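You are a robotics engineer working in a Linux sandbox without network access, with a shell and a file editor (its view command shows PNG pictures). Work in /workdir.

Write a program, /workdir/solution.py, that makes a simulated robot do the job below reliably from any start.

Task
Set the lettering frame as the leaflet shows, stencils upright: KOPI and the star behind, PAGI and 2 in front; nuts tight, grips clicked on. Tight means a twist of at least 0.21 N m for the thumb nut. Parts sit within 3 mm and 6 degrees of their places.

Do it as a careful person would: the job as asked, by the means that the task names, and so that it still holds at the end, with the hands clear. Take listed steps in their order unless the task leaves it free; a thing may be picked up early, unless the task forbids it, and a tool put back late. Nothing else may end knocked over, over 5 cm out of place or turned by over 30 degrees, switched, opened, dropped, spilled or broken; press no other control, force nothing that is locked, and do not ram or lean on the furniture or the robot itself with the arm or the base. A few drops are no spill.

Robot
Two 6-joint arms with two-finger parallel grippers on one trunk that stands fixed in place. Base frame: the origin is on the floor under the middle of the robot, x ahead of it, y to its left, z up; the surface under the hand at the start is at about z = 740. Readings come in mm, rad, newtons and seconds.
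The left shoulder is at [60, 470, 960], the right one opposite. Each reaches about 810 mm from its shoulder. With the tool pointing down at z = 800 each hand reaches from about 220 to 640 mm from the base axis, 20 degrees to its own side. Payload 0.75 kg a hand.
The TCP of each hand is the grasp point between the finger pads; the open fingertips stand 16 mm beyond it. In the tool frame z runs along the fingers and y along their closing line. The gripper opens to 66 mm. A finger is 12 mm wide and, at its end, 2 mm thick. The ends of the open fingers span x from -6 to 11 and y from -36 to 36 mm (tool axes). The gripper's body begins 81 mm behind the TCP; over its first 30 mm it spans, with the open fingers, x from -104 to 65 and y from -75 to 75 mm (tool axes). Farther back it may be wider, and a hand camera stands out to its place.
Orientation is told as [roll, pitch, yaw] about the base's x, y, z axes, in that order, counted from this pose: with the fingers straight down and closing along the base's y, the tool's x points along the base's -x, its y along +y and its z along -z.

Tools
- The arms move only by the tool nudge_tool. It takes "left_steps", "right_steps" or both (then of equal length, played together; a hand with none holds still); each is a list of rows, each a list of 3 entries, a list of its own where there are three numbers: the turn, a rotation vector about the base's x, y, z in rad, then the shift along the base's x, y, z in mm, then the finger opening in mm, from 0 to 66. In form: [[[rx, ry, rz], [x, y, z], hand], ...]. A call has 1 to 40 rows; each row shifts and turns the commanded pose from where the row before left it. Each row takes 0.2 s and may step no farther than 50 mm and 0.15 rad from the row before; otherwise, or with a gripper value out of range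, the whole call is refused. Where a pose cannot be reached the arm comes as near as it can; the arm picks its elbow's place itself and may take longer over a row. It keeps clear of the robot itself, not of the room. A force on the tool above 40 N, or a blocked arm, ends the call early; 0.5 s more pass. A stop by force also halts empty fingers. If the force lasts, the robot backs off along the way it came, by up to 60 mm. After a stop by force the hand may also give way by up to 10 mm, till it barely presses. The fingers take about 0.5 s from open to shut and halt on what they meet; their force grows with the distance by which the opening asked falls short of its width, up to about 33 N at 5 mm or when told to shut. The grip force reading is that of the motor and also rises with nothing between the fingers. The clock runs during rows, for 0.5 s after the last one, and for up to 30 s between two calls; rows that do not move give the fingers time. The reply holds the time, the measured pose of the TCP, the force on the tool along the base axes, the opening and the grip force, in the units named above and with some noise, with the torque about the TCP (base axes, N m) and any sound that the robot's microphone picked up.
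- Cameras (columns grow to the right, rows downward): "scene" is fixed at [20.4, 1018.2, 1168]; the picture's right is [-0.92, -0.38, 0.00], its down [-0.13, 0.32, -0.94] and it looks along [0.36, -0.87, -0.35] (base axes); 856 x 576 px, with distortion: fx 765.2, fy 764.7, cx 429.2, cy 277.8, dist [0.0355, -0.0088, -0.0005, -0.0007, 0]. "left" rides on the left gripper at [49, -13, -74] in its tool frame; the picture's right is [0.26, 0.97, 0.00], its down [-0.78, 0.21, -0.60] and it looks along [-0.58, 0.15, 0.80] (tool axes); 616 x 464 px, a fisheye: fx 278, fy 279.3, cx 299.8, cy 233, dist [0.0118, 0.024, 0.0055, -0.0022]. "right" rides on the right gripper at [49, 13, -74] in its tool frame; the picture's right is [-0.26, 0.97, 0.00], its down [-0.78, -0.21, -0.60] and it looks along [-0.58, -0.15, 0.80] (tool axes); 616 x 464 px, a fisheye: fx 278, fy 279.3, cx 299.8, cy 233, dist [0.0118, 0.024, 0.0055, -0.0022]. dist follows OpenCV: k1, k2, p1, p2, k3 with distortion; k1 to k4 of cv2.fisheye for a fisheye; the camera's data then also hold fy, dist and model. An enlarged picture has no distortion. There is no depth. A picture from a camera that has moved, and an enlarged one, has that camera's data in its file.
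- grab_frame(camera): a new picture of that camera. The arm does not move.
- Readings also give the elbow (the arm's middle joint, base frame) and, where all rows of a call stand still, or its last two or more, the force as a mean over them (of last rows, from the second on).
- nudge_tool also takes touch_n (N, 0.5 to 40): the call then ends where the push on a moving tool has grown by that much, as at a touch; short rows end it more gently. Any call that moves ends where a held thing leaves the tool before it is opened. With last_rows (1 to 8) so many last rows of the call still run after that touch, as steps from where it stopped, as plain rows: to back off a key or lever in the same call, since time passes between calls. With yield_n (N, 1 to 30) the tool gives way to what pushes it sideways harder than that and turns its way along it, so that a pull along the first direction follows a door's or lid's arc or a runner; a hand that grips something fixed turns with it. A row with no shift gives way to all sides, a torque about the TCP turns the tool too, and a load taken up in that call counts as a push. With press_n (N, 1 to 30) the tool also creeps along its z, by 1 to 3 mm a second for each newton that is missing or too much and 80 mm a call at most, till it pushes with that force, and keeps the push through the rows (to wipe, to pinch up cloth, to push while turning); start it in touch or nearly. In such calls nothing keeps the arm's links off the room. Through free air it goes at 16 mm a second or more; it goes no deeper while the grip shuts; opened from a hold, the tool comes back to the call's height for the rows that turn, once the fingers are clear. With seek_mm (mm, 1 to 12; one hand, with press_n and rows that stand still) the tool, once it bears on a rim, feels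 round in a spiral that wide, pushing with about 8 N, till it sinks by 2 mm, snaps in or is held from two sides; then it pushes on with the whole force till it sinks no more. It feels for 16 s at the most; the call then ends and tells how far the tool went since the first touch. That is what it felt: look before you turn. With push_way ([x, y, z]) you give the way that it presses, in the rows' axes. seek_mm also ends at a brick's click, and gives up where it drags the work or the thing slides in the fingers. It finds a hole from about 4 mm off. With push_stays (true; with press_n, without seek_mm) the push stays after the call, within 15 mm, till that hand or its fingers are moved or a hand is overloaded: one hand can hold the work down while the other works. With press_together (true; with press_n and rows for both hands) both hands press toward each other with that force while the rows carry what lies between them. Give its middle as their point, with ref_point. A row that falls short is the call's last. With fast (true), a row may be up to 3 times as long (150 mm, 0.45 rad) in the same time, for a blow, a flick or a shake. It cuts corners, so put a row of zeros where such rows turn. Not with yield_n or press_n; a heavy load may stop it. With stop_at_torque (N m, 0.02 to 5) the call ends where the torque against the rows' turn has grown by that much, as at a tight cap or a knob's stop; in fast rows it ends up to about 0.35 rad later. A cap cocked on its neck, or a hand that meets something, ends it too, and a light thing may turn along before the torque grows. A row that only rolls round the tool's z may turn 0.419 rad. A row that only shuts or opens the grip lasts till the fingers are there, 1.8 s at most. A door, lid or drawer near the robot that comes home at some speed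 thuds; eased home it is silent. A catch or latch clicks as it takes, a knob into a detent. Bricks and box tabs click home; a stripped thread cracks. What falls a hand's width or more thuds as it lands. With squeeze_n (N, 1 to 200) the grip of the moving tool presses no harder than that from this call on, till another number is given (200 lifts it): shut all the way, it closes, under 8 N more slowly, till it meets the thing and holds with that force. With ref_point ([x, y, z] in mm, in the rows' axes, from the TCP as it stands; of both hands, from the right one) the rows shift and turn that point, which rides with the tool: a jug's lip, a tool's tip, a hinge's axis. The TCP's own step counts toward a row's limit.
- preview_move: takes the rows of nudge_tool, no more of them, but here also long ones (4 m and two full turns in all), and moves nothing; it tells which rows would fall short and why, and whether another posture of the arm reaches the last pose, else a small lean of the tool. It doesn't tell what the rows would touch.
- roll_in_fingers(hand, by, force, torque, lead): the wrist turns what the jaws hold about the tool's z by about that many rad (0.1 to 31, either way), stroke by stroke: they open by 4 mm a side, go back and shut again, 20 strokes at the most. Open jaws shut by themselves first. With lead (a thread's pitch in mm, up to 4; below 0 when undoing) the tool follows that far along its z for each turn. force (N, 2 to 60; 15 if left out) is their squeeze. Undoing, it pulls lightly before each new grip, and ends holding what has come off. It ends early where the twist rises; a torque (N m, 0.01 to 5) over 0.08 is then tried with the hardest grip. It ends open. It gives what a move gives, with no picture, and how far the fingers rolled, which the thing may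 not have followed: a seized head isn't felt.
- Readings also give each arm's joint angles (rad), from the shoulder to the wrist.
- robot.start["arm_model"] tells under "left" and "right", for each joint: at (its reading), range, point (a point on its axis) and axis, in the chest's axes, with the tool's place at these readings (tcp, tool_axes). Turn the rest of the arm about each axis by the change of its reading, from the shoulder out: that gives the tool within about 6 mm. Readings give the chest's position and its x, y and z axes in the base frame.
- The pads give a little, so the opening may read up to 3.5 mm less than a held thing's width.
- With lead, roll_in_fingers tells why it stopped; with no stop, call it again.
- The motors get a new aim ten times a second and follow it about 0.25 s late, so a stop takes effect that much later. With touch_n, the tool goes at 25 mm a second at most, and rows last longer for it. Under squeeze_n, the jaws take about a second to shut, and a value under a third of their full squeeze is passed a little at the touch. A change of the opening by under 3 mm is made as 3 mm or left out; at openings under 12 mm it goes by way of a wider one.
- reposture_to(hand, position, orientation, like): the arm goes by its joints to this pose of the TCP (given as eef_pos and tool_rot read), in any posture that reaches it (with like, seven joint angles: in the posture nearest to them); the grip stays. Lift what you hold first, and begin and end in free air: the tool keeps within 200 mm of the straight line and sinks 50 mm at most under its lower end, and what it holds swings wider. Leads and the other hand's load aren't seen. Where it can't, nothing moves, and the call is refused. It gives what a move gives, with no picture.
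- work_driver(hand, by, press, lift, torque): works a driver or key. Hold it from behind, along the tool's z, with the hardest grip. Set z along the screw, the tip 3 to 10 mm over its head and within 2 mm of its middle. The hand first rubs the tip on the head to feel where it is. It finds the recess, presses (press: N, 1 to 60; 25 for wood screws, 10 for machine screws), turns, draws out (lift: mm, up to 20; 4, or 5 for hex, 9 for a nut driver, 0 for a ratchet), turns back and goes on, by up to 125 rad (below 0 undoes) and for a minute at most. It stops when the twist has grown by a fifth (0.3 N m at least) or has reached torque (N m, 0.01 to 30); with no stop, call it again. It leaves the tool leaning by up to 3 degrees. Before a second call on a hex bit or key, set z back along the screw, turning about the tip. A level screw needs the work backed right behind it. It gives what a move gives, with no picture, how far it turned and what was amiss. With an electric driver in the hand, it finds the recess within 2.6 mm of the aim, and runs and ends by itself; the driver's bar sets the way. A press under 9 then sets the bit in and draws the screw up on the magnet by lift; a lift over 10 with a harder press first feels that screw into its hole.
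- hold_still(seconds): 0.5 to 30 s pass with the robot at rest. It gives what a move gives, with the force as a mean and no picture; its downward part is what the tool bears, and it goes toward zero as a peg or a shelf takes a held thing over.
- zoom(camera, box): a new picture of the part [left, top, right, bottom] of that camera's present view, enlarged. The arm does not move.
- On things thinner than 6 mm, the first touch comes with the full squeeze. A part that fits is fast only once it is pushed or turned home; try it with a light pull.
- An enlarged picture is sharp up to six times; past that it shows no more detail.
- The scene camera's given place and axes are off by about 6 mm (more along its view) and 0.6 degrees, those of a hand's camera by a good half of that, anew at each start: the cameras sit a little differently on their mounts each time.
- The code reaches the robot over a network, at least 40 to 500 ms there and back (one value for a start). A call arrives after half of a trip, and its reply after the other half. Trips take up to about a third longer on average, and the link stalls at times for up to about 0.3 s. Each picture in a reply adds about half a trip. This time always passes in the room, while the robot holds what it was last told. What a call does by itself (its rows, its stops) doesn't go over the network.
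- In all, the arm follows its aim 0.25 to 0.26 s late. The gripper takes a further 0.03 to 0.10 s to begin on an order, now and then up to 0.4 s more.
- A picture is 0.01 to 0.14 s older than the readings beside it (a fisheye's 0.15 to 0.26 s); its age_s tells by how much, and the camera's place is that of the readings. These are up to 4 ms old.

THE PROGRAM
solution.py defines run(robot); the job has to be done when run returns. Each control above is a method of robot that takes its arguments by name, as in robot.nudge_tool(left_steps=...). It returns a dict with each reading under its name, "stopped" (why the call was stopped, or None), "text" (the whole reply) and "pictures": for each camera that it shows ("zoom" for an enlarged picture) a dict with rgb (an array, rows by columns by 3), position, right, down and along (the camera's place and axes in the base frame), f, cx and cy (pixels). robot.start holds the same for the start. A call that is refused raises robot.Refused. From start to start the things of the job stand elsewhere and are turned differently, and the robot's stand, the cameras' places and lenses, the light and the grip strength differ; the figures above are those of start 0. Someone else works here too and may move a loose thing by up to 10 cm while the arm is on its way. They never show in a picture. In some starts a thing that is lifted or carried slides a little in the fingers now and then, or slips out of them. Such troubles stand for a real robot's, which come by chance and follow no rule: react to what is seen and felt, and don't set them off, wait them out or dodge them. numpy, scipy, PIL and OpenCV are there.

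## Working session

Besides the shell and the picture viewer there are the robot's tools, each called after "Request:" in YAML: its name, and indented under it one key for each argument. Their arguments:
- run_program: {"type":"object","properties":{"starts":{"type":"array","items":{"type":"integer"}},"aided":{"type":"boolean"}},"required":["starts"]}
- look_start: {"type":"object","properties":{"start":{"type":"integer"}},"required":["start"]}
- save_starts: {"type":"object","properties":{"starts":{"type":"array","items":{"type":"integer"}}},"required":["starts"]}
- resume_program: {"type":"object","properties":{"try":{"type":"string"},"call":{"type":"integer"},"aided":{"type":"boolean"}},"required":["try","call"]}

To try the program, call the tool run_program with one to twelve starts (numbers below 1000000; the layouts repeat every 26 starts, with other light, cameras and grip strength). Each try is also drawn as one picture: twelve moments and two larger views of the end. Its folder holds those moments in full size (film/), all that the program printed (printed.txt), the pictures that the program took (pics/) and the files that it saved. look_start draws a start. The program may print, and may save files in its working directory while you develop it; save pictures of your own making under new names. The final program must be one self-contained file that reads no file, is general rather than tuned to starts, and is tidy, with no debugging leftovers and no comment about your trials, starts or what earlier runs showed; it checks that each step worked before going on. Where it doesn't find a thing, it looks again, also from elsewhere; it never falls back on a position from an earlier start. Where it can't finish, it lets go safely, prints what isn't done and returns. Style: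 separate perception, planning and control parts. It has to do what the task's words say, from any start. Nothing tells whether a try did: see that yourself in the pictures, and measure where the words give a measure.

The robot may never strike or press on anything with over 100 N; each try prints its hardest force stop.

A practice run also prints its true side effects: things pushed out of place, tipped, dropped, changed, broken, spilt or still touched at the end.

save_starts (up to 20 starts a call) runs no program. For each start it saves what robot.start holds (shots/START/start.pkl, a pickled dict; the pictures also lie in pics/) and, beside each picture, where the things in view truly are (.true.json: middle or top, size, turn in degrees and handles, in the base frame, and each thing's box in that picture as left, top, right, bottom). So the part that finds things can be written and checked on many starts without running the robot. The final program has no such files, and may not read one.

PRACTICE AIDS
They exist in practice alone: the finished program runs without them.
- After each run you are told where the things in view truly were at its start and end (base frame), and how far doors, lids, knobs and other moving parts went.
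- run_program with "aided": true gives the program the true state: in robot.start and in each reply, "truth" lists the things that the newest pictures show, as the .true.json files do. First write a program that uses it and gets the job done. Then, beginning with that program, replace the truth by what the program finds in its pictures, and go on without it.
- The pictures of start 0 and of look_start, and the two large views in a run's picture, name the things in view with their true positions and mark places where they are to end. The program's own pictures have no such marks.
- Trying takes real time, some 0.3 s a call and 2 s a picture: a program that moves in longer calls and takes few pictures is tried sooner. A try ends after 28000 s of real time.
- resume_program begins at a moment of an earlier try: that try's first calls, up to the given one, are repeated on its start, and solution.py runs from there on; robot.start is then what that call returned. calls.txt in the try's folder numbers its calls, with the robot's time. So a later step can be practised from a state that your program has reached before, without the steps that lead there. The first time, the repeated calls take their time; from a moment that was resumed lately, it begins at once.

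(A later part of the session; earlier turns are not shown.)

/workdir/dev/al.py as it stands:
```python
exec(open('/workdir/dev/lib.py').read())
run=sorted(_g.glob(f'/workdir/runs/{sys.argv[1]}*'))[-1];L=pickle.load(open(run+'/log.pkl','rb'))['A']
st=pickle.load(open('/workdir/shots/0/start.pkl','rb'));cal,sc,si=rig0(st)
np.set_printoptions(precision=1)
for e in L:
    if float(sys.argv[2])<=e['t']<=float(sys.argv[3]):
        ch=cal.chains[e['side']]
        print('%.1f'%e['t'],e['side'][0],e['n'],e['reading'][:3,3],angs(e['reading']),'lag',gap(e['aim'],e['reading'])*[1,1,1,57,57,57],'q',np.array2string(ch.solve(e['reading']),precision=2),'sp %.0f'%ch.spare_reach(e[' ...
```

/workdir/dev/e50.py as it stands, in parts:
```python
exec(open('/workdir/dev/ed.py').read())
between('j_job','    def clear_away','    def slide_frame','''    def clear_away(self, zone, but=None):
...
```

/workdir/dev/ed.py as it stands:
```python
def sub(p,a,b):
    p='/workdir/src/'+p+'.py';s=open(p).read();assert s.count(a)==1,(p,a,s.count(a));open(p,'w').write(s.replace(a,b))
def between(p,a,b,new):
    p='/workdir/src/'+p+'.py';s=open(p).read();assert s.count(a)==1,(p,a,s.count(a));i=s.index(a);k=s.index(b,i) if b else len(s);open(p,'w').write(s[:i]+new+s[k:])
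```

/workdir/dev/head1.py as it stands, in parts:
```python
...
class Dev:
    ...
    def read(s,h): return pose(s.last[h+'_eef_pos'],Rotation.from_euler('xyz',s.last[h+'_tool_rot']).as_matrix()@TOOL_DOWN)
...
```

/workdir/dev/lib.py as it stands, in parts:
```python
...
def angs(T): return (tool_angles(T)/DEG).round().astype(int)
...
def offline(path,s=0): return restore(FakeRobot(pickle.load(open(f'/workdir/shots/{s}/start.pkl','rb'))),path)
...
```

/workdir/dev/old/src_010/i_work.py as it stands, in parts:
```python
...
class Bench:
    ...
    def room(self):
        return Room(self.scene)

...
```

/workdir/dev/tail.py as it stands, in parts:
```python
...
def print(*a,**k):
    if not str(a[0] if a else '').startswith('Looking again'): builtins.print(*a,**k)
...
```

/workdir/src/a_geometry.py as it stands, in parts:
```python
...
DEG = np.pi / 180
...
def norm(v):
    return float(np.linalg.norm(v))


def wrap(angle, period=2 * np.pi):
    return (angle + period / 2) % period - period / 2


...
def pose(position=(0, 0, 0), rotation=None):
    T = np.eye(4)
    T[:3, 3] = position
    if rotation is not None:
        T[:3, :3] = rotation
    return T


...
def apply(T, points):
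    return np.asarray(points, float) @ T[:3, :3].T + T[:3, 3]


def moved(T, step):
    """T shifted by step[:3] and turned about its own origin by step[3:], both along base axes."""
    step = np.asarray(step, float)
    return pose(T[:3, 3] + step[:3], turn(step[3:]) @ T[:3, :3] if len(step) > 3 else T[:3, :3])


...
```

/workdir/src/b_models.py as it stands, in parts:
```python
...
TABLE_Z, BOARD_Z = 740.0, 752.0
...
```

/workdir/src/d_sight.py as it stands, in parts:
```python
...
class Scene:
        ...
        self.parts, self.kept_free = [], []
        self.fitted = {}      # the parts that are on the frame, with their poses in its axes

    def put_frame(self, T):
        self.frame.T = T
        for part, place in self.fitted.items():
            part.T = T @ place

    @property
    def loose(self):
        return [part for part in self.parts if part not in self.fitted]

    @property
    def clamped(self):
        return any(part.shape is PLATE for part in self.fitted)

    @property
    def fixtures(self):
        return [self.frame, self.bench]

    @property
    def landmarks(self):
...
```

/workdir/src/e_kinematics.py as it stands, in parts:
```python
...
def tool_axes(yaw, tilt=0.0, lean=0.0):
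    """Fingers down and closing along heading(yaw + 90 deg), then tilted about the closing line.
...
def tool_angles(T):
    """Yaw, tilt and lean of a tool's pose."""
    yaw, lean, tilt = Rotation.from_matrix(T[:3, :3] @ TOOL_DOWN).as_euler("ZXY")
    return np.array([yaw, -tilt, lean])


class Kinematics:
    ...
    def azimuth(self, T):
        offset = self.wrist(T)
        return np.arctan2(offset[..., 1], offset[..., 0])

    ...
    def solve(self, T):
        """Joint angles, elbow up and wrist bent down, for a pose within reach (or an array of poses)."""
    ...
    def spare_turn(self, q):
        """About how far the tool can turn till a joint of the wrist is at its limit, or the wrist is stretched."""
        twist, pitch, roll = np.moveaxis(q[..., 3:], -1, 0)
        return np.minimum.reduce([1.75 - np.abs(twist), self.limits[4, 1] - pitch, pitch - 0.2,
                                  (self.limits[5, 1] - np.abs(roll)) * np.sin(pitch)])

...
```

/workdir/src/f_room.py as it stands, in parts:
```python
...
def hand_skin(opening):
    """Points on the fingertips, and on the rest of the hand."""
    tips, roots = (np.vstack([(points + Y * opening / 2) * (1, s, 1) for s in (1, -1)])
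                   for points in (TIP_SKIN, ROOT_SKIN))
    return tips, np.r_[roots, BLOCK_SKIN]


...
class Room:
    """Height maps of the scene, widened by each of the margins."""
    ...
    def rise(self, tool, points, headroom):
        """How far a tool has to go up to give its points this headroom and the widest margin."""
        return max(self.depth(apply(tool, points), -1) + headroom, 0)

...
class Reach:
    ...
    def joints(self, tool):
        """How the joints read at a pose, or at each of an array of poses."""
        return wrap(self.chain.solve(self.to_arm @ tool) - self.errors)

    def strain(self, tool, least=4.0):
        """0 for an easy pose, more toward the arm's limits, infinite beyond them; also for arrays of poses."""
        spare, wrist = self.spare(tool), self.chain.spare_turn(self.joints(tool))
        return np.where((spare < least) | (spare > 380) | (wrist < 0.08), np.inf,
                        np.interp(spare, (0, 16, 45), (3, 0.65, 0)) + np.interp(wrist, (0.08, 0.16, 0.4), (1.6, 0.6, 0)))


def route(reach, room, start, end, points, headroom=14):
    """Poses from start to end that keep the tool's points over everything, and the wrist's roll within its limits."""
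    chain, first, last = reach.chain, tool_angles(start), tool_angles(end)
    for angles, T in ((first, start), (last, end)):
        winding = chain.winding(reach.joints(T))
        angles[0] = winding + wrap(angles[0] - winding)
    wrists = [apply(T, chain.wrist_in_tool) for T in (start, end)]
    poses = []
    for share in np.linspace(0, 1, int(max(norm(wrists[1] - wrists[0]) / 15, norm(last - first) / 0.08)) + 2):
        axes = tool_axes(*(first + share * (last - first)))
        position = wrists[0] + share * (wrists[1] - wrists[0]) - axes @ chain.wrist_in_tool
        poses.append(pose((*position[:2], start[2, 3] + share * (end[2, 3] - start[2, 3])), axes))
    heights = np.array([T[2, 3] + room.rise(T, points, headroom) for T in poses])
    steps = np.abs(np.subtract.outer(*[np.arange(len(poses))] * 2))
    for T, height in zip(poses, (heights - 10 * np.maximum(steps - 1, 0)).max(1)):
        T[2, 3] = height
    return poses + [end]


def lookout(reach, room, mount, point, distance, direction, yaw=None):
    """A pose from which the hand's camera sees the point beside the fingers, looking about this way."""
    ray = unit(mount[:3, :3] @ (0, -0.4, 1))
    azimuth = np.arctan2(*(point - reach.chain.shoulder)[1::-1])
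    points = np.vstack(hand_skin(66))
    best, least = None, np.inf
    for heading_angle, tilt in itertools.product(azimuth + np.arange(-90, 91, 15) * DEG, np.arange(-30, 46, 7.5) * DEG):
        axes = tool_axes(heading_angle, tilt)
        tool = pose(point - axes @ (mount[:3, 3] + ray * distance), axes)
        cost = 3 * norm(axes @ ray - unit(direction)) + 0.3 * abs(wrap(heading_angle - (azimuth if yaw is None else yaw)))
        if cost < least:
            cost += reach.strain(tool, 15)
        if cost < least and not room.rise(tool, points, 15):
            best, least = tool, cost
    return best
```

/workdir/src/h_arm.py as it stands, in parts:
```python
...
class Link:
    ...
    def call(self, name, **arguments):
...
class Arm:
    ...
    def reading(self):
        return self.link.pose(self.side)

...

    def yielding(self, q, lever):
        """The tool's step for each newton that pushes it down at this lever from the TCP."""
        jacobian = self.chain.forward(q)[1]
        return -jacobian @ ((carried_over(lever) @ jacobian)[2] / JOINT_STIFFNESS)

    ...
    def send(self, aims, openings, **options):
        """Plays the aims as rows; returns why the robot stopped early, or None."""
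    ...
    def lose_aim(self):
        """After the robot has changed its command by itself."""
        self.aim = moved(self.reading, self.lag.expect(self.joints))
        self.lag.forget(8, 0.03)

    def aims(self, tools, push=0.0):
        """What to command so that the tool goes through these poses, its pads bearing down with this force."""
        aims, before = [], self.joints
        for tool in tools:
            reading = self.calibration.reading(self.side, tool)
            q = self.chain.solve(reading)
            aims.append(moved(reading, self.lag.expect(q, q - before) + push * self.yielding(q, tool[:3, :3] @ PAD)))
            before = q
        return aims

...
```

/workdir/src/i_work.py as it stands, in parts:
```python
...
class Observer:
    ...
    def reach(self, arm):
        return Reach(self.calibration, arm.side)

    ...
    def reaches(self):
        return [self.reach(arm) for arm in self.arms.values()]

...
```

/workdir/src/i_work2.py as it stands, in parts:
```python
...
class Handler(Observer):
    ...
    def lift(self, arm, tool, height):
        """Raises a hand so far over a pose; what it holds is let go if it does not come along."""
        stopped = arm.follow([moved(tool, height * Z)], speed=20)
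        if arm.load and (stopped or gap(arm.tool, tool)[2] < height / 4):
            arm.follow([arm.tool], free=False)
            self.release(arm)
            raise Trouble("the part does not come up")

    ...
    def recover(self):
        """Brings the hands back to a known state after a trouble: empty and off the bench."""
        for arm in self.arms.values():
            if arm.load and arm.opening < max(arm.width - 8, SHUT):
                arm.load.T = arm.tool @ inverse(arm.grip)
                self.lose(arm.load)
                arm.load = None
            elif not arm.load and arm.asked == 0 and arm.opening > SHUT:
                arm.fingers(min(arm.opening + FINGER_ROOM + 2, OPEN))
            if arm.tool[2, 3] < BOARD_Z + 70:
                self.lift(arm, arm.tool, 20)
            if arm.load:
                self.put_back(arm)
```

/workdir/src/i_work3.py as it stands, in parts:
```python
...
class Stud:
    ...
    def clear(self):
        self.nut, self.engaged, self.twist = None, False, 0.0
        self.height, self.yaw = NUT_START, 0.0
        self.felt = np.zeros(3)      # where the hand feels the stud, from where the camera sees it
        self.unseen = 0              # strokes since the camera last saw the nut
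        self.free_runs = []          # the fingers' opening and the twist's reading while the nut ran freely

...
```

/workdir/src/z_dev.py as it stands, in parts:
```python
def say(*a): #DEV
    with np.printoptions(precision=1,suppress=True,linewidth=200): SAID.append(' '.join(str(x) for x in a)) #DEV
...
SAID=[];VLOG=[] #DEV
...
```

```bash
cd /workdir && cp -r src dev/old/src_053pre && python3 - <<'E'
exec(open('dev/ed.py').read())
s=open('src/f_room.py').read()
a=s.index('def route(');b=s.index('def lookout(')
new='''def swing(reach, start, end, hanging):
    """Poses from start to end with the wrist on a straight line; on the way the tool gives up this share of its slant."""
    chain, first, last = reach.chain, tool_angles(start), tool_angles(end)
    for angles, T in ((first, start), (last, end)):
        winding = chain.winding(reach.joints(T))
        angles[0] = winding + wrap(angles[0] - winding)
    wrists = [apply(T, chain.wrist_in_tool) for T in (start, end)]
    turning = norm(last - first) + 3 * hanging * max(norm(first[1:]), norm(last[1:]))
    poses = []
    for share in np.linspace(0, 1, int(max(norm(wrists[1] - wrists[0]) / 15, turning / 0.08)) + 2):
        slant = 1 - hanging * min(4 * share, 4 * (1 - share), 1)
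        axes = tool_axes(*(first + share * (last - first)) * (1, slant, slant))
        position = wrists[0] + share * (wrists[1] - wrists[0]) - axes @ chain.wrist_in_tool
        poses.append(pose((*position[:2], start[2, 3] + share * (end[2, 3] - start[2, 3])), axes))
    return np.array(poses)


def route(reach, room, start, end, points, headroom=14):
    """Poses from start to end that keep the tool's points over everything, and the wrist away from its limits."""
    choices = []
    for hanging in (0, 0.5, 1):
        poses = swing(reach, start, end, hanging)
        heights = np.array([T[2, 3] + room.rise(T, points, headroom) for T in poses])
        steps = np.abs(np.subtract.outer(*[np.arange(len(poses))] * 2))
        poses[:, 2, 3] = (heights - 10 * np.maximum(steps - 1, 0)).max(1)
        spare = reach.chain.spare_turn(reach.joints(poses))
        choices.append((spare.min() - 0.02 * hanging, poses))
        if spare.min() > min(spare[0], spare[-1], 0.05) - 0.02:
            break
    if len(choices)>1: say('  ROUTE',[round(c[0],2) for c in choices],angs(start),angs(end)) #DEV
    return [*max(choices, key=lambda choice: choice[0])[1], end]


'''
open('src/f_room.py','w').write(s[:a]+new+s[b:])
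E
cat > dev/rt.py <<'E'
exec(open('/workdir/dev/lib.py').read())
import collections
j=offline('/workdir/runs/052_start134/s5.ckpt',134%26);room=Room(j.scene);pts=np.vstack(hand_skin(66))[::8]
rng=np.random.default_rng(0);C=collections.Counter()
def rnd(r):
    while 1:
        T=pose((rng.uniform(280,600),rng.uniform(-50,420)*(1 if r.side=='left' else -1),rng.uniform(800,900)),tool_axes(rng.uniform(-np.pi,np.pi),rng.uniform(-45,62)*DEG,rng.uniform(-15,15)*DEG))
        if r.strain(T)<3: return T
for k in range(400):
    r=j.reaches[k%2];a,b=rnd(r),rnd(r);SAID.clear()
    P=np.array(route(r,room,a,b,pts));q=r.joints(P);sp=r.chain.spare_turn(q).min();jump=np.abs(np.diff(q,axis=0)).max()
    q0=r.joints(swing(r,a,b,0));j0=np.abs(np.diff(q0,axis=0)).max()
    C[(len(SAID),sp>0,jump<.5,j0<.5)]+=1
    if sp<=0 or jump>.5: print(round(sp,2),round(jump,2),SAID,q[0],q[-1])
print(C)
E
python3 dev/rt.py | tail -30
```

```text
Counter({(0, np.True_, np.True_, np.True_): 382, (1, np.True_, np.True_, np.False_): 11, (1, np.True_, np.True_, np.True_): 7})
```

```bash
cd /workdir && python3 - <<'E'
exec(open('dev/ed.py').read())
sub('h_arm','''    def yielding(self, q, lever):''','''    @property
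    def is_twisted(self):
        """Whether the wrist has left the postures that the plans reckon with."""
        return self.chain.spare_turn(np.array(self.link.readings[self.side + "_joint angles"])[self.chain.used]) < -0.05

    def yielding(self, q, lever):''')
sub('h_arm','''    def aims(self, tools, push=0.0):''','''    def untwist(self):
        """Goes up, and then by the joints into the usual posture, with the tool hanging straight under the wrist."""
        self.send([moved(self.aim, 60 * Z)], [self.asked])
        wrist, yaw = apply(self.reading, self.chain.wrist_in_tool), float(self.chain.azimuth(self.reading))
        position, like = np.r_[wrist[:2], max(self.reading[2, 3], BOARD_Z + 170)], np.zeros(7)
        like[self.chain.used] = self.chain.solve(pose(position, tool_axes(yaw)))
        self.link.call("reposture_to", hand=self.side, position=position.tolist(), orientation=[0.0, 0.0, yaw],
                       like=like.tolist())
        say('  UNTWIST',position,like,self.link.readings[self.side+'_joint angles'],self.link.readings['stopped']) #DEV
        self.lose_aim()

    def aims(self, tools, push=0.0):''')
sub('i_work2','''                self.lift(arm, arm.tool, 20)
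            if arm.load:''','''                self.lift(arm, arm.tool, 20)
            if arm.is_twisted:
                arm.untwist()
            if arm.load:''')
E
grep -n -B14 -A12 "stopped:" runs/052_start130/said.txt | cut -c1-220; python3 dev/al.py 052_start130 750 768 | cut -c1-260
```

```text
251-  post 0.57 [-0.6  0.   0. ]
252-  tap [0.9 5.4] [0.9 5.1 9.6] [ 3.3  4.1 -0.9] [-5.4  5.7  8.7]
253-  tap [1. 0.] [-0.5  0.7  8.5] [ 0.   0.3 -4.9] [-4.   3.7  6.1]
254-  nut turned [-1.1  0.1 -0. ] [-5.6  3.8  4.5] felt [-0.9  0.6  0.8]
255-swing right 35 45
256-  sighted [76.6 75.5] [-0.8 -0.6  0.8  0.1 -0.5  0.1] change [-2.5 -0.5  0. ] view 90 True slide [ 7.8 -8.9 -9.8]
257-  dragged [-4.4  7.5  0.   0.  -0.   0.7] [-12.9 -15.6   3.7] 27.1
258-  dragged [-6.3  6.2  0.   0.  -0.   0.8] [-11.8 -16.7   4.2] 27.1
259-  dragged [-6.3  6.   0.   0.  -0.   0.7] [-11.4 -17.8   3.1] 27.1
260-  dragged [-6.6  5.5  0.   0.  -0.   0.7] [ 5.1 -1.2  2.4] 27.1
261-  sighted [57.5 49.5] [-0.  -0.5  0.5  0.4 -0.5 -7.4] change [ 0.5 -0.2  0. ] view 91 True slide [14.3 -2.2 -3.2]
262-  stroke  34  11 w27.1 h47.10 miss [0.5 0.5 0.5] felt [ 0.6 -0.4] F [-4.  -5.4  2.3] Mz 0.05 t 757.6
263-  FELL SHORT [ 4.8  3.7 29.9  1.4 -1.7 -0.1]
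264-TROUBLE set_nut the hand was stopped t 761.0
265:  stopped: stopped in row 5 (right hand): the force on the tool passed its limit at 51 N (the readings are from after the stop); the commanded pose is now the measured one
266-TROUBLE set_nut the hand was stopped on its way t 762.8
267-  nut seen [82.4 55.1 81.  51.  82.4 53.1] [-0.1  0.3  0.4 -0.9 -1.  -0. ] view 93 slide [14.  -2.9 -3.2]
268-swing left 40 45
269-  sighted [80.5 78.7] [-0.8  0.3  0.6 -0.2 -0.4 -0.1] change [-1.1  0.3  0. ] view 94 True slide [14.  -2.8 -3.1]
270-  stroke   7  38 w27.1 h46.97 miss [-0.4 -1.2 -1. ] felt [-1.5  0.5] F [-10.2   6.2   3.2] Mz 0.03 t 782.1
271-  stroke   1  44 w27.1 h46.82 miss [-0.5 -1.3  1.5] felt [-1.9  0.7] F [-10.3   7.2   7.5] Mz 0.06 t 792.6
272-  stroke   0  45 w27.1 h46.66 miss [-0.2 -1.6  0.9] felt [-2.3  0.9] F [-7.9  4.5  4.1] Mz 0.07 t 801.0
273-  stroke   0  46 w27.1 h46.50 miss [ 0.1 -1.1  1.2] felt [-2.6  1.1] F [-3.6  1.1  3.1] Mz 0.08 t 808.0
274-  sighted [81.7 80.7] [ 0.2  0.6  0.2 -0.2 -0.5  0.3] change [-0.6  0.   0. ] view 95 True slide [12.6 -1.3 -3.7]
275-  stroke   1  44 w27.1 h46.35 miss [-0.6 -0.5 -0.2] felt [-0.6  0.6] F [-9.7  6.3  5.4] Mz 0.09 t 820.3
276-  stroke   0  45 w27.1 h46.19 miss [-0.  -1.5  1.8] felt [-1.   0.7] F [-5.6  3.4  4.2] Mz 0.13 t 829.1
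277-  stroke   0  45 w27.1 h46.03 miss [ 0.  -0.8  1.4] felt [-1.1  0.8] F [-8.1  5.8  7.6] Mz 0.10 t 836.6
750.5 r 1 [565.1  27.5 817.6] [35 38  0] lag [ 1.8  4.4  4.6 -0.4 -0.1 -0.4] q [ 0.81  1.12  0.66 -0.19  0.73  0.3 ] sp 11 F [10.2  8.6 -0.2] 27.1 [0. 0. 0.] 
751.6 r 1 [562.7  26.  817.2] [35 37  0] lag [ 4.2  5.9  5.   0.1 -0.9 -0. ] q [ 0.81  1.11  0.66 -0.19  0.75  0.3 ] sp 12 F [-7.9 -8.9  0.9] 38.9 [0. 0. 0.] 
752.7 r 2 [565.4  23.6 817.9] [42 37  0] lag [ 6.7  6.  22.9  1.  -1.9 -0.2] q [ 0.78  1.09  0.71 -0.06  0.7   0.08] sp 15 F [11.5 12.1 -3.8] 38.9 [-0.6 -3.  -0.4] 
755.2 r 4 [567.   26.7 818.7] [35 37  0] lag [ 1.8  4.3  4.  -0.3 -0.5 -0.1] q [ 0.81  1.12  0.64 -0.19  0.74  0.3 ] sp 10 F [-8.1 -8.9  2. ] 38.9 [ 0.8 -0.7  0.2] 
756.3 r 1 [566.2  27.9 818.7] [35 37  0] lag [ 2.6  3.1  4.  -0.3 -0.7 -0.1] q [ 0.81  1.13  0.64 -0.18  0.75  0.3 ] sp 10 F [ -8.3 -10.8   0.5] 27.1 [0. 0. 0.] 
757.6 r 2 [566.   29.2 818.7] [24 37  1] lag [ 0.1  1.1 -4.1 -0.8  0.1 -0.4] q [ 0.85  1.2   0.49 -0.32  0.87  0.56] sp 2 F [-4.  -5.4  2.3] 27.1 [0. 0. 0.] 
758.7 r 1 [565.5  28.5 816.4] [24 37  0] lag [ 0.6  1.8 -1.8 -0.7  0.1 -0.2] q [ 0.85  1.2   0.5  -0.33  0.87  0.57] sp 2 F [1.  0.1 1.7] 38.9 [0. 0. 0.] 
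761.0 r 7 [574.7  27.2 847.2] [68 39 -3] lag [ -0.4  -1.9 -25.6  -1.5   0.5  -0.3] q [ 0.7   1.18  0.44  0.33  0.91 -0.62] sp 3 F [-24.  -20.    6.8] 38.9 [0. 0. 0.] 
762.8 r 15 [542.4 -53.3 778.2] [58 27  1] lag [-237.3 -365.7  176.7  -14.4   21.9  -54.4] q [ 0.66  0.96  1.05  0.27  0.7  -0.51] sp 46 F [-8.3 -7.9  6.8] 65.7 [0. 0. 0.] stopped in row 5 (right hand): the force on the tool passed its limit at 51 N (the readin
763.9 r 2 [537.5 -56.  775.9] [57 26  2] lag [12.   5.3 41.1  1.4 -3.4 -0.3] q [ 0.66  0.96  1.05  0.26  0.74 -0.49] sp 46 F [ 1.5  1.5 -1.8] 66.0 [ -5.   -2.8 -22.1] 
767.7 r 14 [ 301.4 -416.9  958. ] [3 2 0] lag [ 7.  -1.4 17.5 -1.2 -1.3 -0.5] q [ 0.22 -0.33  2.26 -0.01  1.17  0.18] sp 331 F [ 4.4  2.  -0.1] 66.0 [-4.2  1.2 -1.8] 
```

```bash
cd /workdir && grep -n -B16 -A12 "stopped:" runs/052_start133/said.txt | cut -c1-220; cat src/i_work3.py
```

```text
292-  nut seen [82.9 49.9 82.3 46.6 79.8 25.3] [ 1.2  0.1  0.6 -0.   0.2 -0.3] view 95 slide [-11.2  -0.1  -2.9]
293-pick nut [337.1 376.2 760.9] left 27.5 [-107  -42   -1] skew 0 cost 14.9 last False t 1299.5
294-  seen 0.67 [-0.4 -1.2  0.6] view 96
295-  miss [ 0.2 -0.8  0.1] opening 27.0 grip force 28.1
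296-  lifted [ 0.9 -1.4 27.3]
297-  grip 0.5 [0.5 0.5 2. ] [-0.1  1.  -0. ] view 97 True 1.0 54 [-0.1 -0.1  0. ]
298-  place [331.  353.  765.7] [-120   46    0] hover miss [ 0.1 -0.3 -1. ] end miss [ 0.8  0.3 -1.1] [-3.9 -1.   3.6]
299-  lies 0.8 [2.9 4.8 0.1]
300-pick nut [333.9 357.8 765.8] left 27.5 [-120  -48    0] skew 0 cost 5.3 last True t 1321.4
301-  seen 0.41 [0. 0. 0.] view 99
302-TROUBLE set_nut the part is not where it was t 1326.1
303-  found [('nut', [333, 356, 766], 80)] of ['nut']
304-pick nut [333.  356.3 766.2] left 27.5 [ 63 -43  -2] skew 0 cost 4.7 last True t 1337.4
305-  seen 0.7 [-1.2 -1.2 -0.5] view 103
306-  SURPRISE [-3.3  1.3 -5.8 -0.6 -0.5 -1.3]
307-  SURPRISE [-4.   1.4 -4.9 -0.8 -0.7 -1.4]
308:  stopped: stopped in row 1 (left hand): the force on the tool passed its limit at 42 N (the readings are from after the stop); the commanded pose is now the measured one
309-TROUBLE set_nut the hand was stopped t 1348.7
310-pick nut [331.8 355.2 765.7] left 27.5 [-119   37    3] skew 0 cost 5.5 last True t 1354.6
311-  seen 0.86 [-0.7 -0.9 -0.3] view 105
312-  miss [-0.2  0.2 -1.6] opening 27.0 grip force 28.0
313-  lifted [ 1.3  1.  25. ]
314-  grip 0.74 [ 0.8  0.2 -2.3] [-0.5  0.4 -0.9] view 106 True 0.83 163
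315-  post 0.68 [-2.2  0.4  0. ]
316-  tap [ 4.  -3.8] [ 4.4 -3.3 10.7] [ 6.2 -4.7 -0.2] [-5.  10.2  9.2]
317-  tap [0. 0.] [-0.6  1.1 10. ] [ 0.2  0.3 -4.2] [-3.2  6.5  5.9]
318-  nut turned [-0.8  0.5 -0. ] [ 3.3 -7.7 -2.9] felt [-2.4  0.9  0.9]
319-swing left 0 180
320-  sighted [79.6 77.5] [-1.7  0.4  0.5  0.   0.1 -0.1] change [-2.3  1.4  0. ] view 107 True slide [-11.6   2.1  -3.4]


# =====================================================================================
# Control: nuts and grips
# =====================================================================================

TIGHT, TWIST = 0.21, 0.32            # N m: the twist that is asked of a nut, and the twist that it is given


class Stud:
    """A stud of the frame, and what is known of the nut on it."""

    def __init__(self, x, y):
        self.x, self.y = x, y
        self.clear()

    def clear(self):
        self.nut, self.engaged, self.twist = None, False, 0.0
        self.height, self.yaw = NUT_START, 0.0
        self.felt = np.zeros(3)      # where the hand feels the stud, from where the camera sees it
        self.unseen = 0              # strokes since the camera last saw the nut
        self.free_runs = []          # the fingers' opening and the twist's reading while the nut ran freely

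    @property
    def tight(self):
        return self.twist > TIGHT + 0.03

    def place(self, height=None):
        return flat_pose(self.x, self.y, self.height if height is None else height, self.yaw)

    def wind(self, angle):
        self.yaw -= angle
        self.height -= LEAD * angle / (2 * np.pi)


class Fitter(Handler):
    """Puts parts over the frame's studs and pins, turns them and presses them home."""

    def __init__(self, robot):
        super().__init__(robot)
        self.pull = 0            # how far toward the robot the frame is to stand during the work

    @property
    def workplace(self):
        return self.origin @ pose((-self.pull, 0, 0))

    @staticmethod
    def give(arm, force):
        """About how far the hand has to aim below what it touches to press with this force."""
        return force * (norm((arm.tool[:3, 3] - arm.chain.shoulder)[:2]) / 600) ** 2

    def sight_post(self, arm, rims, place):
        """Looks closely at the part in the hand and at the stud or pin that is to take it.

        Returns the tool's pose at which the part's bore meets the post's tip, and the way in which the camera saw that.
        """
        def foot():
            return apply(self.scene.frame.T, (*place[:2, 3], 0))

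        def meeting():
            part = self.on_frame(place)
            return moved(part @ arm.grip, foot() + top - apply(part, Z * arm.load.shape.corners[:, 2].min()))

        top, mount = Z * rims[0][1], self.calibration.mount(arm.side)
        self.travel(arm, sighting_pose(self.reach(arm), moved(meeting(), 20 * Z), mount, arm.load.shape, arm.grip, foot() + top))
        view = self.picture(arm)
        if view.contrary:
            raise Trouble("the frame is not where it was")
        held = apply(arm.tool @ inverse(arm.grip), 1.1 * arm.load.shape.corners)
        close = self.close_up(arm, view, np.r_[held, foot() + top + 10 * np.array([X, Y, -X, -Y])])
        before=arm.grip #DEV
        arm.grip, merit = self.sight.fit_grip(close, arm.load, arm.grip)
        d=gap(inverse(arm.grip),inverse(before));say('  grip',round(merit,2),d[:3],d[3:]/DEG,'view',len(VLOG)-1,view.placed,round(view.share,2),view.count) #DEV
        if merit < 0.3:
            raise Trouble("the part does not sit in the fingers as it was taken")
        shift = self.sight.fit_post(close, rims, foot())
        shift = np.zeros(3) if shift is None else shift + gap(arm.tool, view.T @ inverse(view.mount))[:3]
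        return moved(meeting(), shift), unit(foot() + top - view.at)

    def feel_for_stud(self, arm, stud):
        """Taps the nut in the hand on a stud till its bore drops over the tip; returns the tool's pose there.

        The first tap lands beside the bore and tells the tip's height. Each miss makes its surroundings less likely.
        """
        level, ray = self.sight_post(arm, STUD_RIMS, stud.place())
        mouth = apply(inverse(arm.grip), Z * NUT.corners[:, 2].min())
        tip, grid = apply(level, mouth), level_grid((-5, 5), (-5, 5), 0, 0.25)
        aim, drift, tops = 5.5 * unit(level[:3, 1] * (1, 1, 0)), np.zeros(3), []
        for _ in range(12):
            self.steady(arm, moved(level, aim - drift + 9 * Z), 0.6, 4.0)
            over = apply(arm.tool, mouth) - tip
            self.move(arm, [moved(level, aim - drift - (4 + self.give(arm, 5)) * Z)], speed=5, free=False)
            landed = apply(arm.tool, mouth) - tip
            say('  tap',aim[:2],over,landed,arm.force) #DEV
            if tops and landed[2] < np.median(tops) - 2.2:
                return moved(level, landed)
            if not tops:
                likely = np.exp(-0.5 * ((grid - ray * np.clip(landed[2], -2, 2) / ray[2])[..., :2] ** 2).sum(-1) / 1.2 ** 2)
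                likely += 0.02
            likely *= 1 - 0.9 * ramp(np.linalg.norm((grid - landed)[..., :2], axis=-1), 1.8, 0.8)
            tops.append(landed[2])
            drift += ((landed - over) * (1, 1, 0) - drift) / (len(tops) + 0.5)
            aim = grid[np.unravel_index(ndimage.gaussian_filter(likely, 4).argmax(), likely.shape)]
        raise Trouble("the nut does not go over its stud")

    def start_nut(self, arm, stud):
        """Sets the nut in the hand on the stud's tip and turns it into the thread."""
        tool = self.feel_for_stud(arm, stud)
        middle = (tool @ inverse(arm.grip))[:3, 3]
        arm.follow([swung(tool, middle, -Z * angle) for angle in np.linspace(0, FLAT, 6)], speed=25, free=False, push=3.5)
        say('  nut turned',gap(arm.tool@inverse(arm.grip),pose(middle))[:3],arm.force,'felt',middle - self.on_frame(stud.place(NUT_START))[:3, 3]) #DEV
        stud.nut = arm.load
        self.book(arm, stud, FLAT)
        self.release(arm)

    def check_nut(self, stud):
        """Looks whether the nut is about as far down as its turns tell; False if it is not seen on its stud."""
        for distance in (120, 165):
            views = self.inspect(stud.place(), distance)
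            probes = [Body(NUT, self.on_frame(stud.place(height) @ flat_pose(0, 0, 0, yaw)))
                      for height in (stud.height, stud.height + 3.5, NUT_START) for yaw in (0, FLAT / 2)]
            with self.scene.without(stud.nut):
                merits = [refit(probe, views, self.scene, spread(2, (2 * DEG, 2 * DEG, 8 * DEG))) for probe in probes]
            miss = self.miss(probes[np.argmax(merits)], stud.place())
            say('  nut seen',np.array(merits)*100,miss*[1,1,1,57,57,57],'view',len(VLOG)-1,'slide',self.calibration.state[SLIDE]*[1,1,57]) #DEV
            if max(merits) > 0.5 and norm(miss[:2]) < 5:
                if miss[2] > 3.5 and not stud.tight:
                    stud.height = min(stud.height + miss[2], NUT_START)
                    self.scene.fitted[stud.nut] = stud.place()
                stud.engaged |= stud.height < NUT_START - 3.5
                return True
        return False

    def swing_for(self, stud):
        with self.scene.without(stud.nut):
            swing = plan_swing(self.on_frame(stud.place(NUT_Z))[:3, 3], self.reaches, Room(self.scene))
        if swing is None:
            raise OutOfReach("no hand can turn the nut")
        say('swing',swing.side,round(swing.tilt/DEG),round(swing.span/DEG)) #DEV
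        return self.arms[swing.side], swing

    def middle(self, stud):
        return self.on_frame(stud.place())[:3, 3] + stud.felt

    def arc(self, stud, swing, start, end):
        return [swing.tool(self.middle(stud), angle) for angle in np.linspace(start, end, int(abs(end - start) / 0.14) + 2)]

    def sight_nut(self, arm, stud):
        """Looks where a nut is, and how it is turned, from the open hand over it."""
        self.calibration.loosen_frame(2.5, 1.2 * DEG)
        before, view = self.middle(stud), self.picture(arm)
        if view.contrary:
            raise Trouble("the frame is not where it was")
        nut = self.on_frame(stud.place())
        probes = [Body(NUT, pose(nut[:3, 3] if view.placed else before, nut[:3, :3] @ turn(Z * yaw))) for yaw in (0, FLAT / 2)]
        with self.scene.without(stud.nut):
            merits = [refit(probe, [view], self.scene, spread((4, 4, 0.7), np.array([1, 1, 10]) * DEG), starts=2)
                      for probe in probes]
        miss = gap(probes[np.argmax(merits)].T, nut)
        if max(merits) > 0.55:
            stud.felt = (miss + gap(arm.tool, view.T @ inverse(view.mount)))[:3] * (1, 1, 0)
            stud.yaw += wrap(miss[5], FLAT)
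            stud.engaged |= stud.height < NUT_START - 3.5
        elif view.placed:
            stud.felt = np.zeros(3)
        stud.unseen = 0
        say('  sighted',np.array(merits)*100,miss*[1,1,1,57,57,57],'change',self.middle(stud)-before,'view',len(VLOG)-1,view.placed,'slide',self.calibration.state[SLIDE]*[1,1,57]) #DEV

    def open_on_nut(self, arm, stud, swing):
        """Brings the open fingers to a nut's flats near the start of the swing; returns how far into the swing that is."""
        def first():
            return wrap(swing.first - yaw_of(self.on_frame(stud.place())) - FLAT / 2 + 0.1, FLAT) + FLAT / 2 - 0.1

        def tool(rise=0):
            return swing.tool(self.middle(stud) + rise * Z, first())

        if norm(apply(arm.tool, PAD) - self.middle(stud)) > 14:
            stud.felt = np.zeros(3)
            self.travel(arm, tool(20), NUT_OPENING)
            self.sight_nut(arm, stud)
            self.steady(arm, tool(16), 2.0, 5.0, 3 * DEG)
        else:
            self.move(arm, self.arc(stud, swing, wrap(swing.first - tool_angles(arm.tool)[0] - np.pi / 2) + np.pi / 2, first()))
            if stud.unseen >= 4:
                self.sight_nut(arm, stud)
        self.steady(arm, tool(), 1.2, 1.5, 1.5 * DEG)
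        return first()

    def grasp_nut(self, arm, stud, swing):
        """Shuts the fingers on a nut's flats; if the strokes have worked the frame away, drags it back by the nut first."""
        for may_drag in (True, False):
            first = self.open_on_nut(arm, stud, swing)
            arm.fingers(0)
            if not 24 < arm.opening < 32:
                raise Trouble("the fingers did not close on the nut")
            start, way = arm.tool, ((self.workplace @ stud.place())[:3, 3] - self.middle(stud)) * (1, 1, 0)
            if not may_drag or stud.unseen or norm(way) < 12:
                stud.unseen += 1
                return first
            arm.drag(moved(start, way))
            self.put_frame(dragged(self.scene.frame.T, self.middle(stud), gap(arm.tool, start)[:3] * (1, 1, 0)))
            stud.unseen = 4
            arm.fingers(NUT_OPENING)

    def turn_nut(self, arm, stud, swing, start, end, **options):
        """Turns the hand with the nut, bearing down so that the frame stays; returns the angle and why it stopped."""
        before = tool_angles(arm.tool)[0]
        stopped = arm.follow(self.arc(stud, swing, start, end), free=False, push=3, **options)
        if arm.opening < 20:
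            raise Trouble("the nut has left the fingers")
        return wrap(before - tool_angles(arm.tool)[0] - np.pi / 2) + np.pi / 2, stopped

    def book(self, arm, stud, angle):
        """Notes the turn of a nut that lies flat in the fingers, and has gone about this far."""
        stud.wind(angle + wrap(yaw_of(self.on_frame(stud.place())) - tool_angles(arm.tool)[0] - angle, FLAT))
        self.scene.fitted[stud.nut] = stud.place()

    def run_down(self, stud, height):
        """Turns a nut down to this height, or till it bears; True if it is then about on the plate."""
        arm, swing = self.swing_for(stud)
        stopped = None
        while stud.height > height + 0.05 and not stopped:
            first = self.grasp_nut(arm, stud, swing)
            before, centre = arm.tool, self.middle(stud)
            last = min(swing.span, first + (stud.height - height) / LEAD * 2 * np.pi)
            angle, stopped = self.turn_nut(arm, stud, swing, first, last, speed=30, stop_at_torque=0.3)
            self.book(arm, stud, angle)
            if not stopped:
                stud.free_runs.append((arm.opening, arm.moment[2]))
                stud.felt[:2] += np.clip(axis_shift(before, arm.tool, centre), -2, 2)
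            say('  stroke %3.0f %3.0f w%.1f h%.2f'%(first/DEG,angle/DEG,arm.opening,stud.height),'miss',gap(arm.tool,self.arc(stud,swing,last,last)[0])[:3],'felt',stud.felt[:2],'F',arm.force,'Mz %.2f'%arm.moment[2],'t',self.link.readings['time']) #DEV
            arm.fingers(NUT_OPENING)
        self.move(arm, [moved(arm.tool, 25 * Z)])
        self.check_nut(stud)
        return stud.height < height + (3 if stopped else 0.3)

    def bear_on(self, arm, stud, swing):
        """One stroke in small steps, till the twist is there or the hold gives; returns the twist and if it gave."""
        width, idle = np.median(stud.free_runs or [(27, 0.08)], axis=0)
        angle, step, most, square = self.grasp_nut(arm, stud, swing), 4 * DEG, 0.0, False
        spot, gave = apply(arm.tool, PAD), False
        stud.unseen += 3
        while angle < swing.span and most < TWIST and not gave:
            turned, stopped = self.turn_nut(arm, stud, swing, angle, angle + step, speed=15)
            angle += step
            twist = arm.moment[2] - np.clip(idle, 0.04, 0.1)
            if twist > TIGHT:
                twist = arm.resting_twist() - np.clip(idle, 0.04, 0.1)
            most = max(most, twist)
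            if arm.opening < width + 0.6:
                self.book(arm, stud, turned * square)
                square = True
            gave = bool(stopped) or square and arm.opening > width + 0.8 or norm((apply(arm.tool, PAD) - spot)[:2]) > 7
            runs_free = twist < 0.12 and arm.opening < width + 0.3
            step = np.clip(runs_free * (swing.span - angle), 4 * DEG, 14 * DEG)
            say('   %3.0f h%.2f tw %.2f w%.1f'%(angle/DEG,stud.height,twist,arm.opening),apply(arm.tool,PAD)-spot,'gave'*int(gave)) #DEV
        arm.fingers(NUT_OPENING)
        return most, gave

    def tighten(self, stud):
        """Gives a nut its twist; returns how far it went."""
        arm, swing = self.swing_for(stud)
        top, best, slips = stud.height, 0.0, 0
        while best < TWIST and slips < 4 and stud.height > top - 1.5:
            twist, gave = self.bear_on(arm, stud, swing)
            best, slips = max(best, twist), slips + (gave or twist > TIGHT)
            if gave and best < TWIST:
                self.move(arm, [moved(arm.tool, 25 * Z)])
                self.inspect(stud.place())
        angle, stud.twist = (top - stud.height) / LEAD * 2 * np.pi, best
        say('  TIGHTENED %.2f by %.0f slips %d'%(best,angle/DEG,slips),'t',self.link.readings['time']) #DEV
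        if arm.tool[2, 3] < BOARD_Z + stud.height + 25:
            self.move(arm, [moved(arm.tool, 25 * Z)])
            self.check_nut(stud)
        return angle

    def put_on_pin(self, arm, seat):
        """Sets the grip in the hand over its pin and presses it as hard as the fingers hold.

        A miss may swivel it between the pads, so each try begins with a new look.
        """
        snaps = self.link.snaps
        for aside in (0 * X, 0 * X, 1.5 * X, -1.5 * X, 1.5 * Y, -1.5 * Y):
            level = moved(self.sight_post(arm, PIN_RIMS, seat)[0], aside)
            self.steady(arm, moved(level, 7 * Z), 0.6, 3.0)
            over=gap(arm.tool,level)[:3] #DEV
            stopped = arm.follow([moved(level, -3 * Z)], speed=4, free=False)
            mid=gap(arm.tool,level)[:3] #DEV
            stopped = stopped or arm.follow([moved(level, -4.5 * Z)], free=False, push=4)
            say('  pin',aside[:2],over,mid,gap(arm.tool,level)[:3],arm.force) #DEV
            if self.link.snaps == snaps and not stopped and gap(arm.tool, level)[2] < -2:
                arm.press(self.on_frame(seat)[:3, 3], 22, (self.on_frame(seat) @ arm.grip)[2, 3] - 3)
            if self.link.snaps > snaps or gap(arm.tool, level)[2] < -5:
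                self.release(arm)
                return
            self.move(arm, [moved(arm.tool, 15 * Z)], speed=8)
            self.calibration.loosen_frame()
        raise Trouble("the grip does not go over its pin")

    def push_home(self, knob, force):
        """Presses on the top of a grip with the shut fingers."""
        top = apply(knob.T, Z * KNOB.corners[:, 2].max())
        arm, tool = self.reach_for(poking_tools(top + 3 * Z), 0)
        arm.press(top, force, tool[2, 3] - 12)
        self.move(arm, [moved(tool, 25 * Z)])
```

```bash
cd /workdir && head -3 runs/052_start130/calls.txt; awk '{print}' runs/052_start130/calls.txt | grep -E " 7[4-6][0-9]\.[0-9]" | head -30; python3 dev/al.py 052_start130 728 751 | cut -c1-220; cat dev/n1.txt dev/n2.txt | wc -l
```

```text
1 3.2 s nudge_tool
2 5.4 s nudge_tool
3 5.9 s grab_frame
478 740.2 s nudge_tool
479 741.1 s nudge_tool
480 742.0 s nudge_tool
481 742.9 s nudge_tool
482 744.4 s nudge_tool
483 746.3 s nudge_tool
484 747.4 s nudge_tool
485 748.5 s nudge_tool
486 749.6 s nudge_tool
487 750.5 s nudge_tool
488 751.6 s nudge_tool
489 752.7 s nudge_tool
490 753.2 s grab_frame
491 755.2 s nudge_tool
492 756.3 s nudge_tool
493 757.6 s nudge_tool
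494 758.7 s nudge_tool
495 761.0 s nudge_tool
496 762.8 s nudge_tool
497 763.9 s nudge_tool
498 767.7 s nudge_tool
728.4 l 1 [553.1  17.5 808.7] [-56  37   0] lag [ 2.7  1.5 -3.   0.9 -0.3  0.8] q [ 0.69  0.94  1.04  0.33  0.55 -0.51] sp 47 F [ 1.4 -0.7  0.6] 35.0 [0. 0. 0.] 
729.7 l 3 [552.   17.9 845.7] [-56  37   0] lag [ 8.2 -2.7 26.3 -0.9 -2.8  0.9] q [ 0.69  0.88  1.04  0.31  0.62 -0.48] sp 51 F [ 1.1  0.3 -3.5] 35.0 [-1.1  0.4  2.1] 
733.7 l 14 [293.1 427.9 960. ] [ 1 -2  0] lag [-1.9  1.2 -4.4  0.5  0.2  0. ] q [ 0.18 -0.32  2.24  0.    1.26  0.19] sp 325 F [ 4.9 -1.5  0.6] 66.0 [0.7 0.5 1.2] 
737.3 r 14 [544.6  14.6 835.8] [36 37  0] lag [ 2.6  3.6  4.6  0.  -0.8 -0.2] q [ 0.82  0.96  0.91 -0.19  0.65  0.3 ] sp 35 F [-7.5 -6.7  1.7] 38.9 [-0.2 -0.6 -2.4] 
739.0 r 1 [543.5  13.8 831.3] [36 37  0] lag [ 2.2  5.1 23.   0.9 -1.9 -0.3] q [ 0.82  0.96  0.92 -0.19  0.63  0.31] sp 37 F [10.5 10.5 -3.7] 38.9 [ 1.3 -1.  -3. ] 
740.2 r 2 [541.5  11.8 814.6] [36 37  0] lag [ 0.7  4.2  0.5 -0.3 -0.3 -0.2] q [ 0.82  0.97  0.96 -0.22  0.58  0.34] sp 38 F [1.8 1.8 2.6] 38.9 [-0.4 -3.3 -3.7] 
741.1 r 1 [542.1  12.9 816.4] [36 37  0] lag [ 2.   5.7  4.4  0.1 -0.5 -0.1] q [ 0.82  0.98  0.94 -0.22  0.6   0.34] sp 37 F [-7.5 -8.5  1.5] 38.9 [ 0.2 -2.1 -1.9] 
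742.0 r 1 [543.1  13.8 817.7] [36 37  0] lag [ 1.1  5.   3.3  0.1 -0.4  0.1] q [ 0.82  0.98  0.93 -0.22  0.6   0.34] sp 36 F [-7.4 -8.4  1.4] 38.9 [ 1.2 -1.2 -0.6] 
742.9 r 1 [542.   14.7 817.7] [36 37  0] lag [ 2.3  4.5  8.6  0.4 -0.9 -0.2] q [ 0.82  0.98  0.93 -0.21  0.6   0.33] sp 36 F [ 0.4 -0.3  0.2] 38.9 [ 0.  -0.3 -0.6] 
744.4 r 1 [541.8  14.9 817.7] [36 37  0] lag [ 2.5  4.3  8.6  0.4 -0.9 -0. ] q [ 0.82  0.98  0.93 -0.21  0.61  0.34] sp 36 F [1.8 0.9 0. ] 27.1 [0. 0. 0.] 
746.3 r 6 [562.8  26.  817.6] [35 36  0] lag [-2.9 11.   4.3  0.4 -1.   0.6] q [ 0.81  1.12  0.65 -0.18  0.76  0.29] sp 11 F [-12.9 -15.6   3.7] 27.1 [0. 0. 0.] 
747.4 r 2 [564.6  27.3 817.7] [35 37  0] lag [-9.3 17.2  4.4  0.2 -0.7  1.4] q [ 0.81  1.13  0.64 -0.19  0.76  0.3 ] sp 10 F [-11.8 -16.7   4.2] 27.1 [0. 0. 0.] 
748.5 r 2 [564.7  27.5 817.7] [35 37  0] lag [-15.8  23.3   4.4   0.3  -0.7   2.2] q [ 0.81  1.13  0.63 -0.19  0.76  0.29] sp 9 F [-11.4 -17.8   3.1] 27.1 [0. 0. 0.] 
749.6 r 2 [564.9  28.  817.7] [35 37  0] lag [-22.2  29.3   4.9   0.4  -0.8   2.9] q [ 0.81  1.13  0.62 -0.19  0.76  0.3 ] sp 9 F [ 5.1 -1.2  2.4] 27.1 [0. 0. 0.] 
750.5 r 1 [565.1  27.5 817.6] [35 38  0] lag [ 1.8  4.4  4.6 -0.4 -0.1 -0.4] q [ 0.81  1.12  0.66 -0.19  0.73  0.3 ] sp 11 F [10.2  8.6 -0.2] 27.1 [0. 0. 0.] 
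82
```

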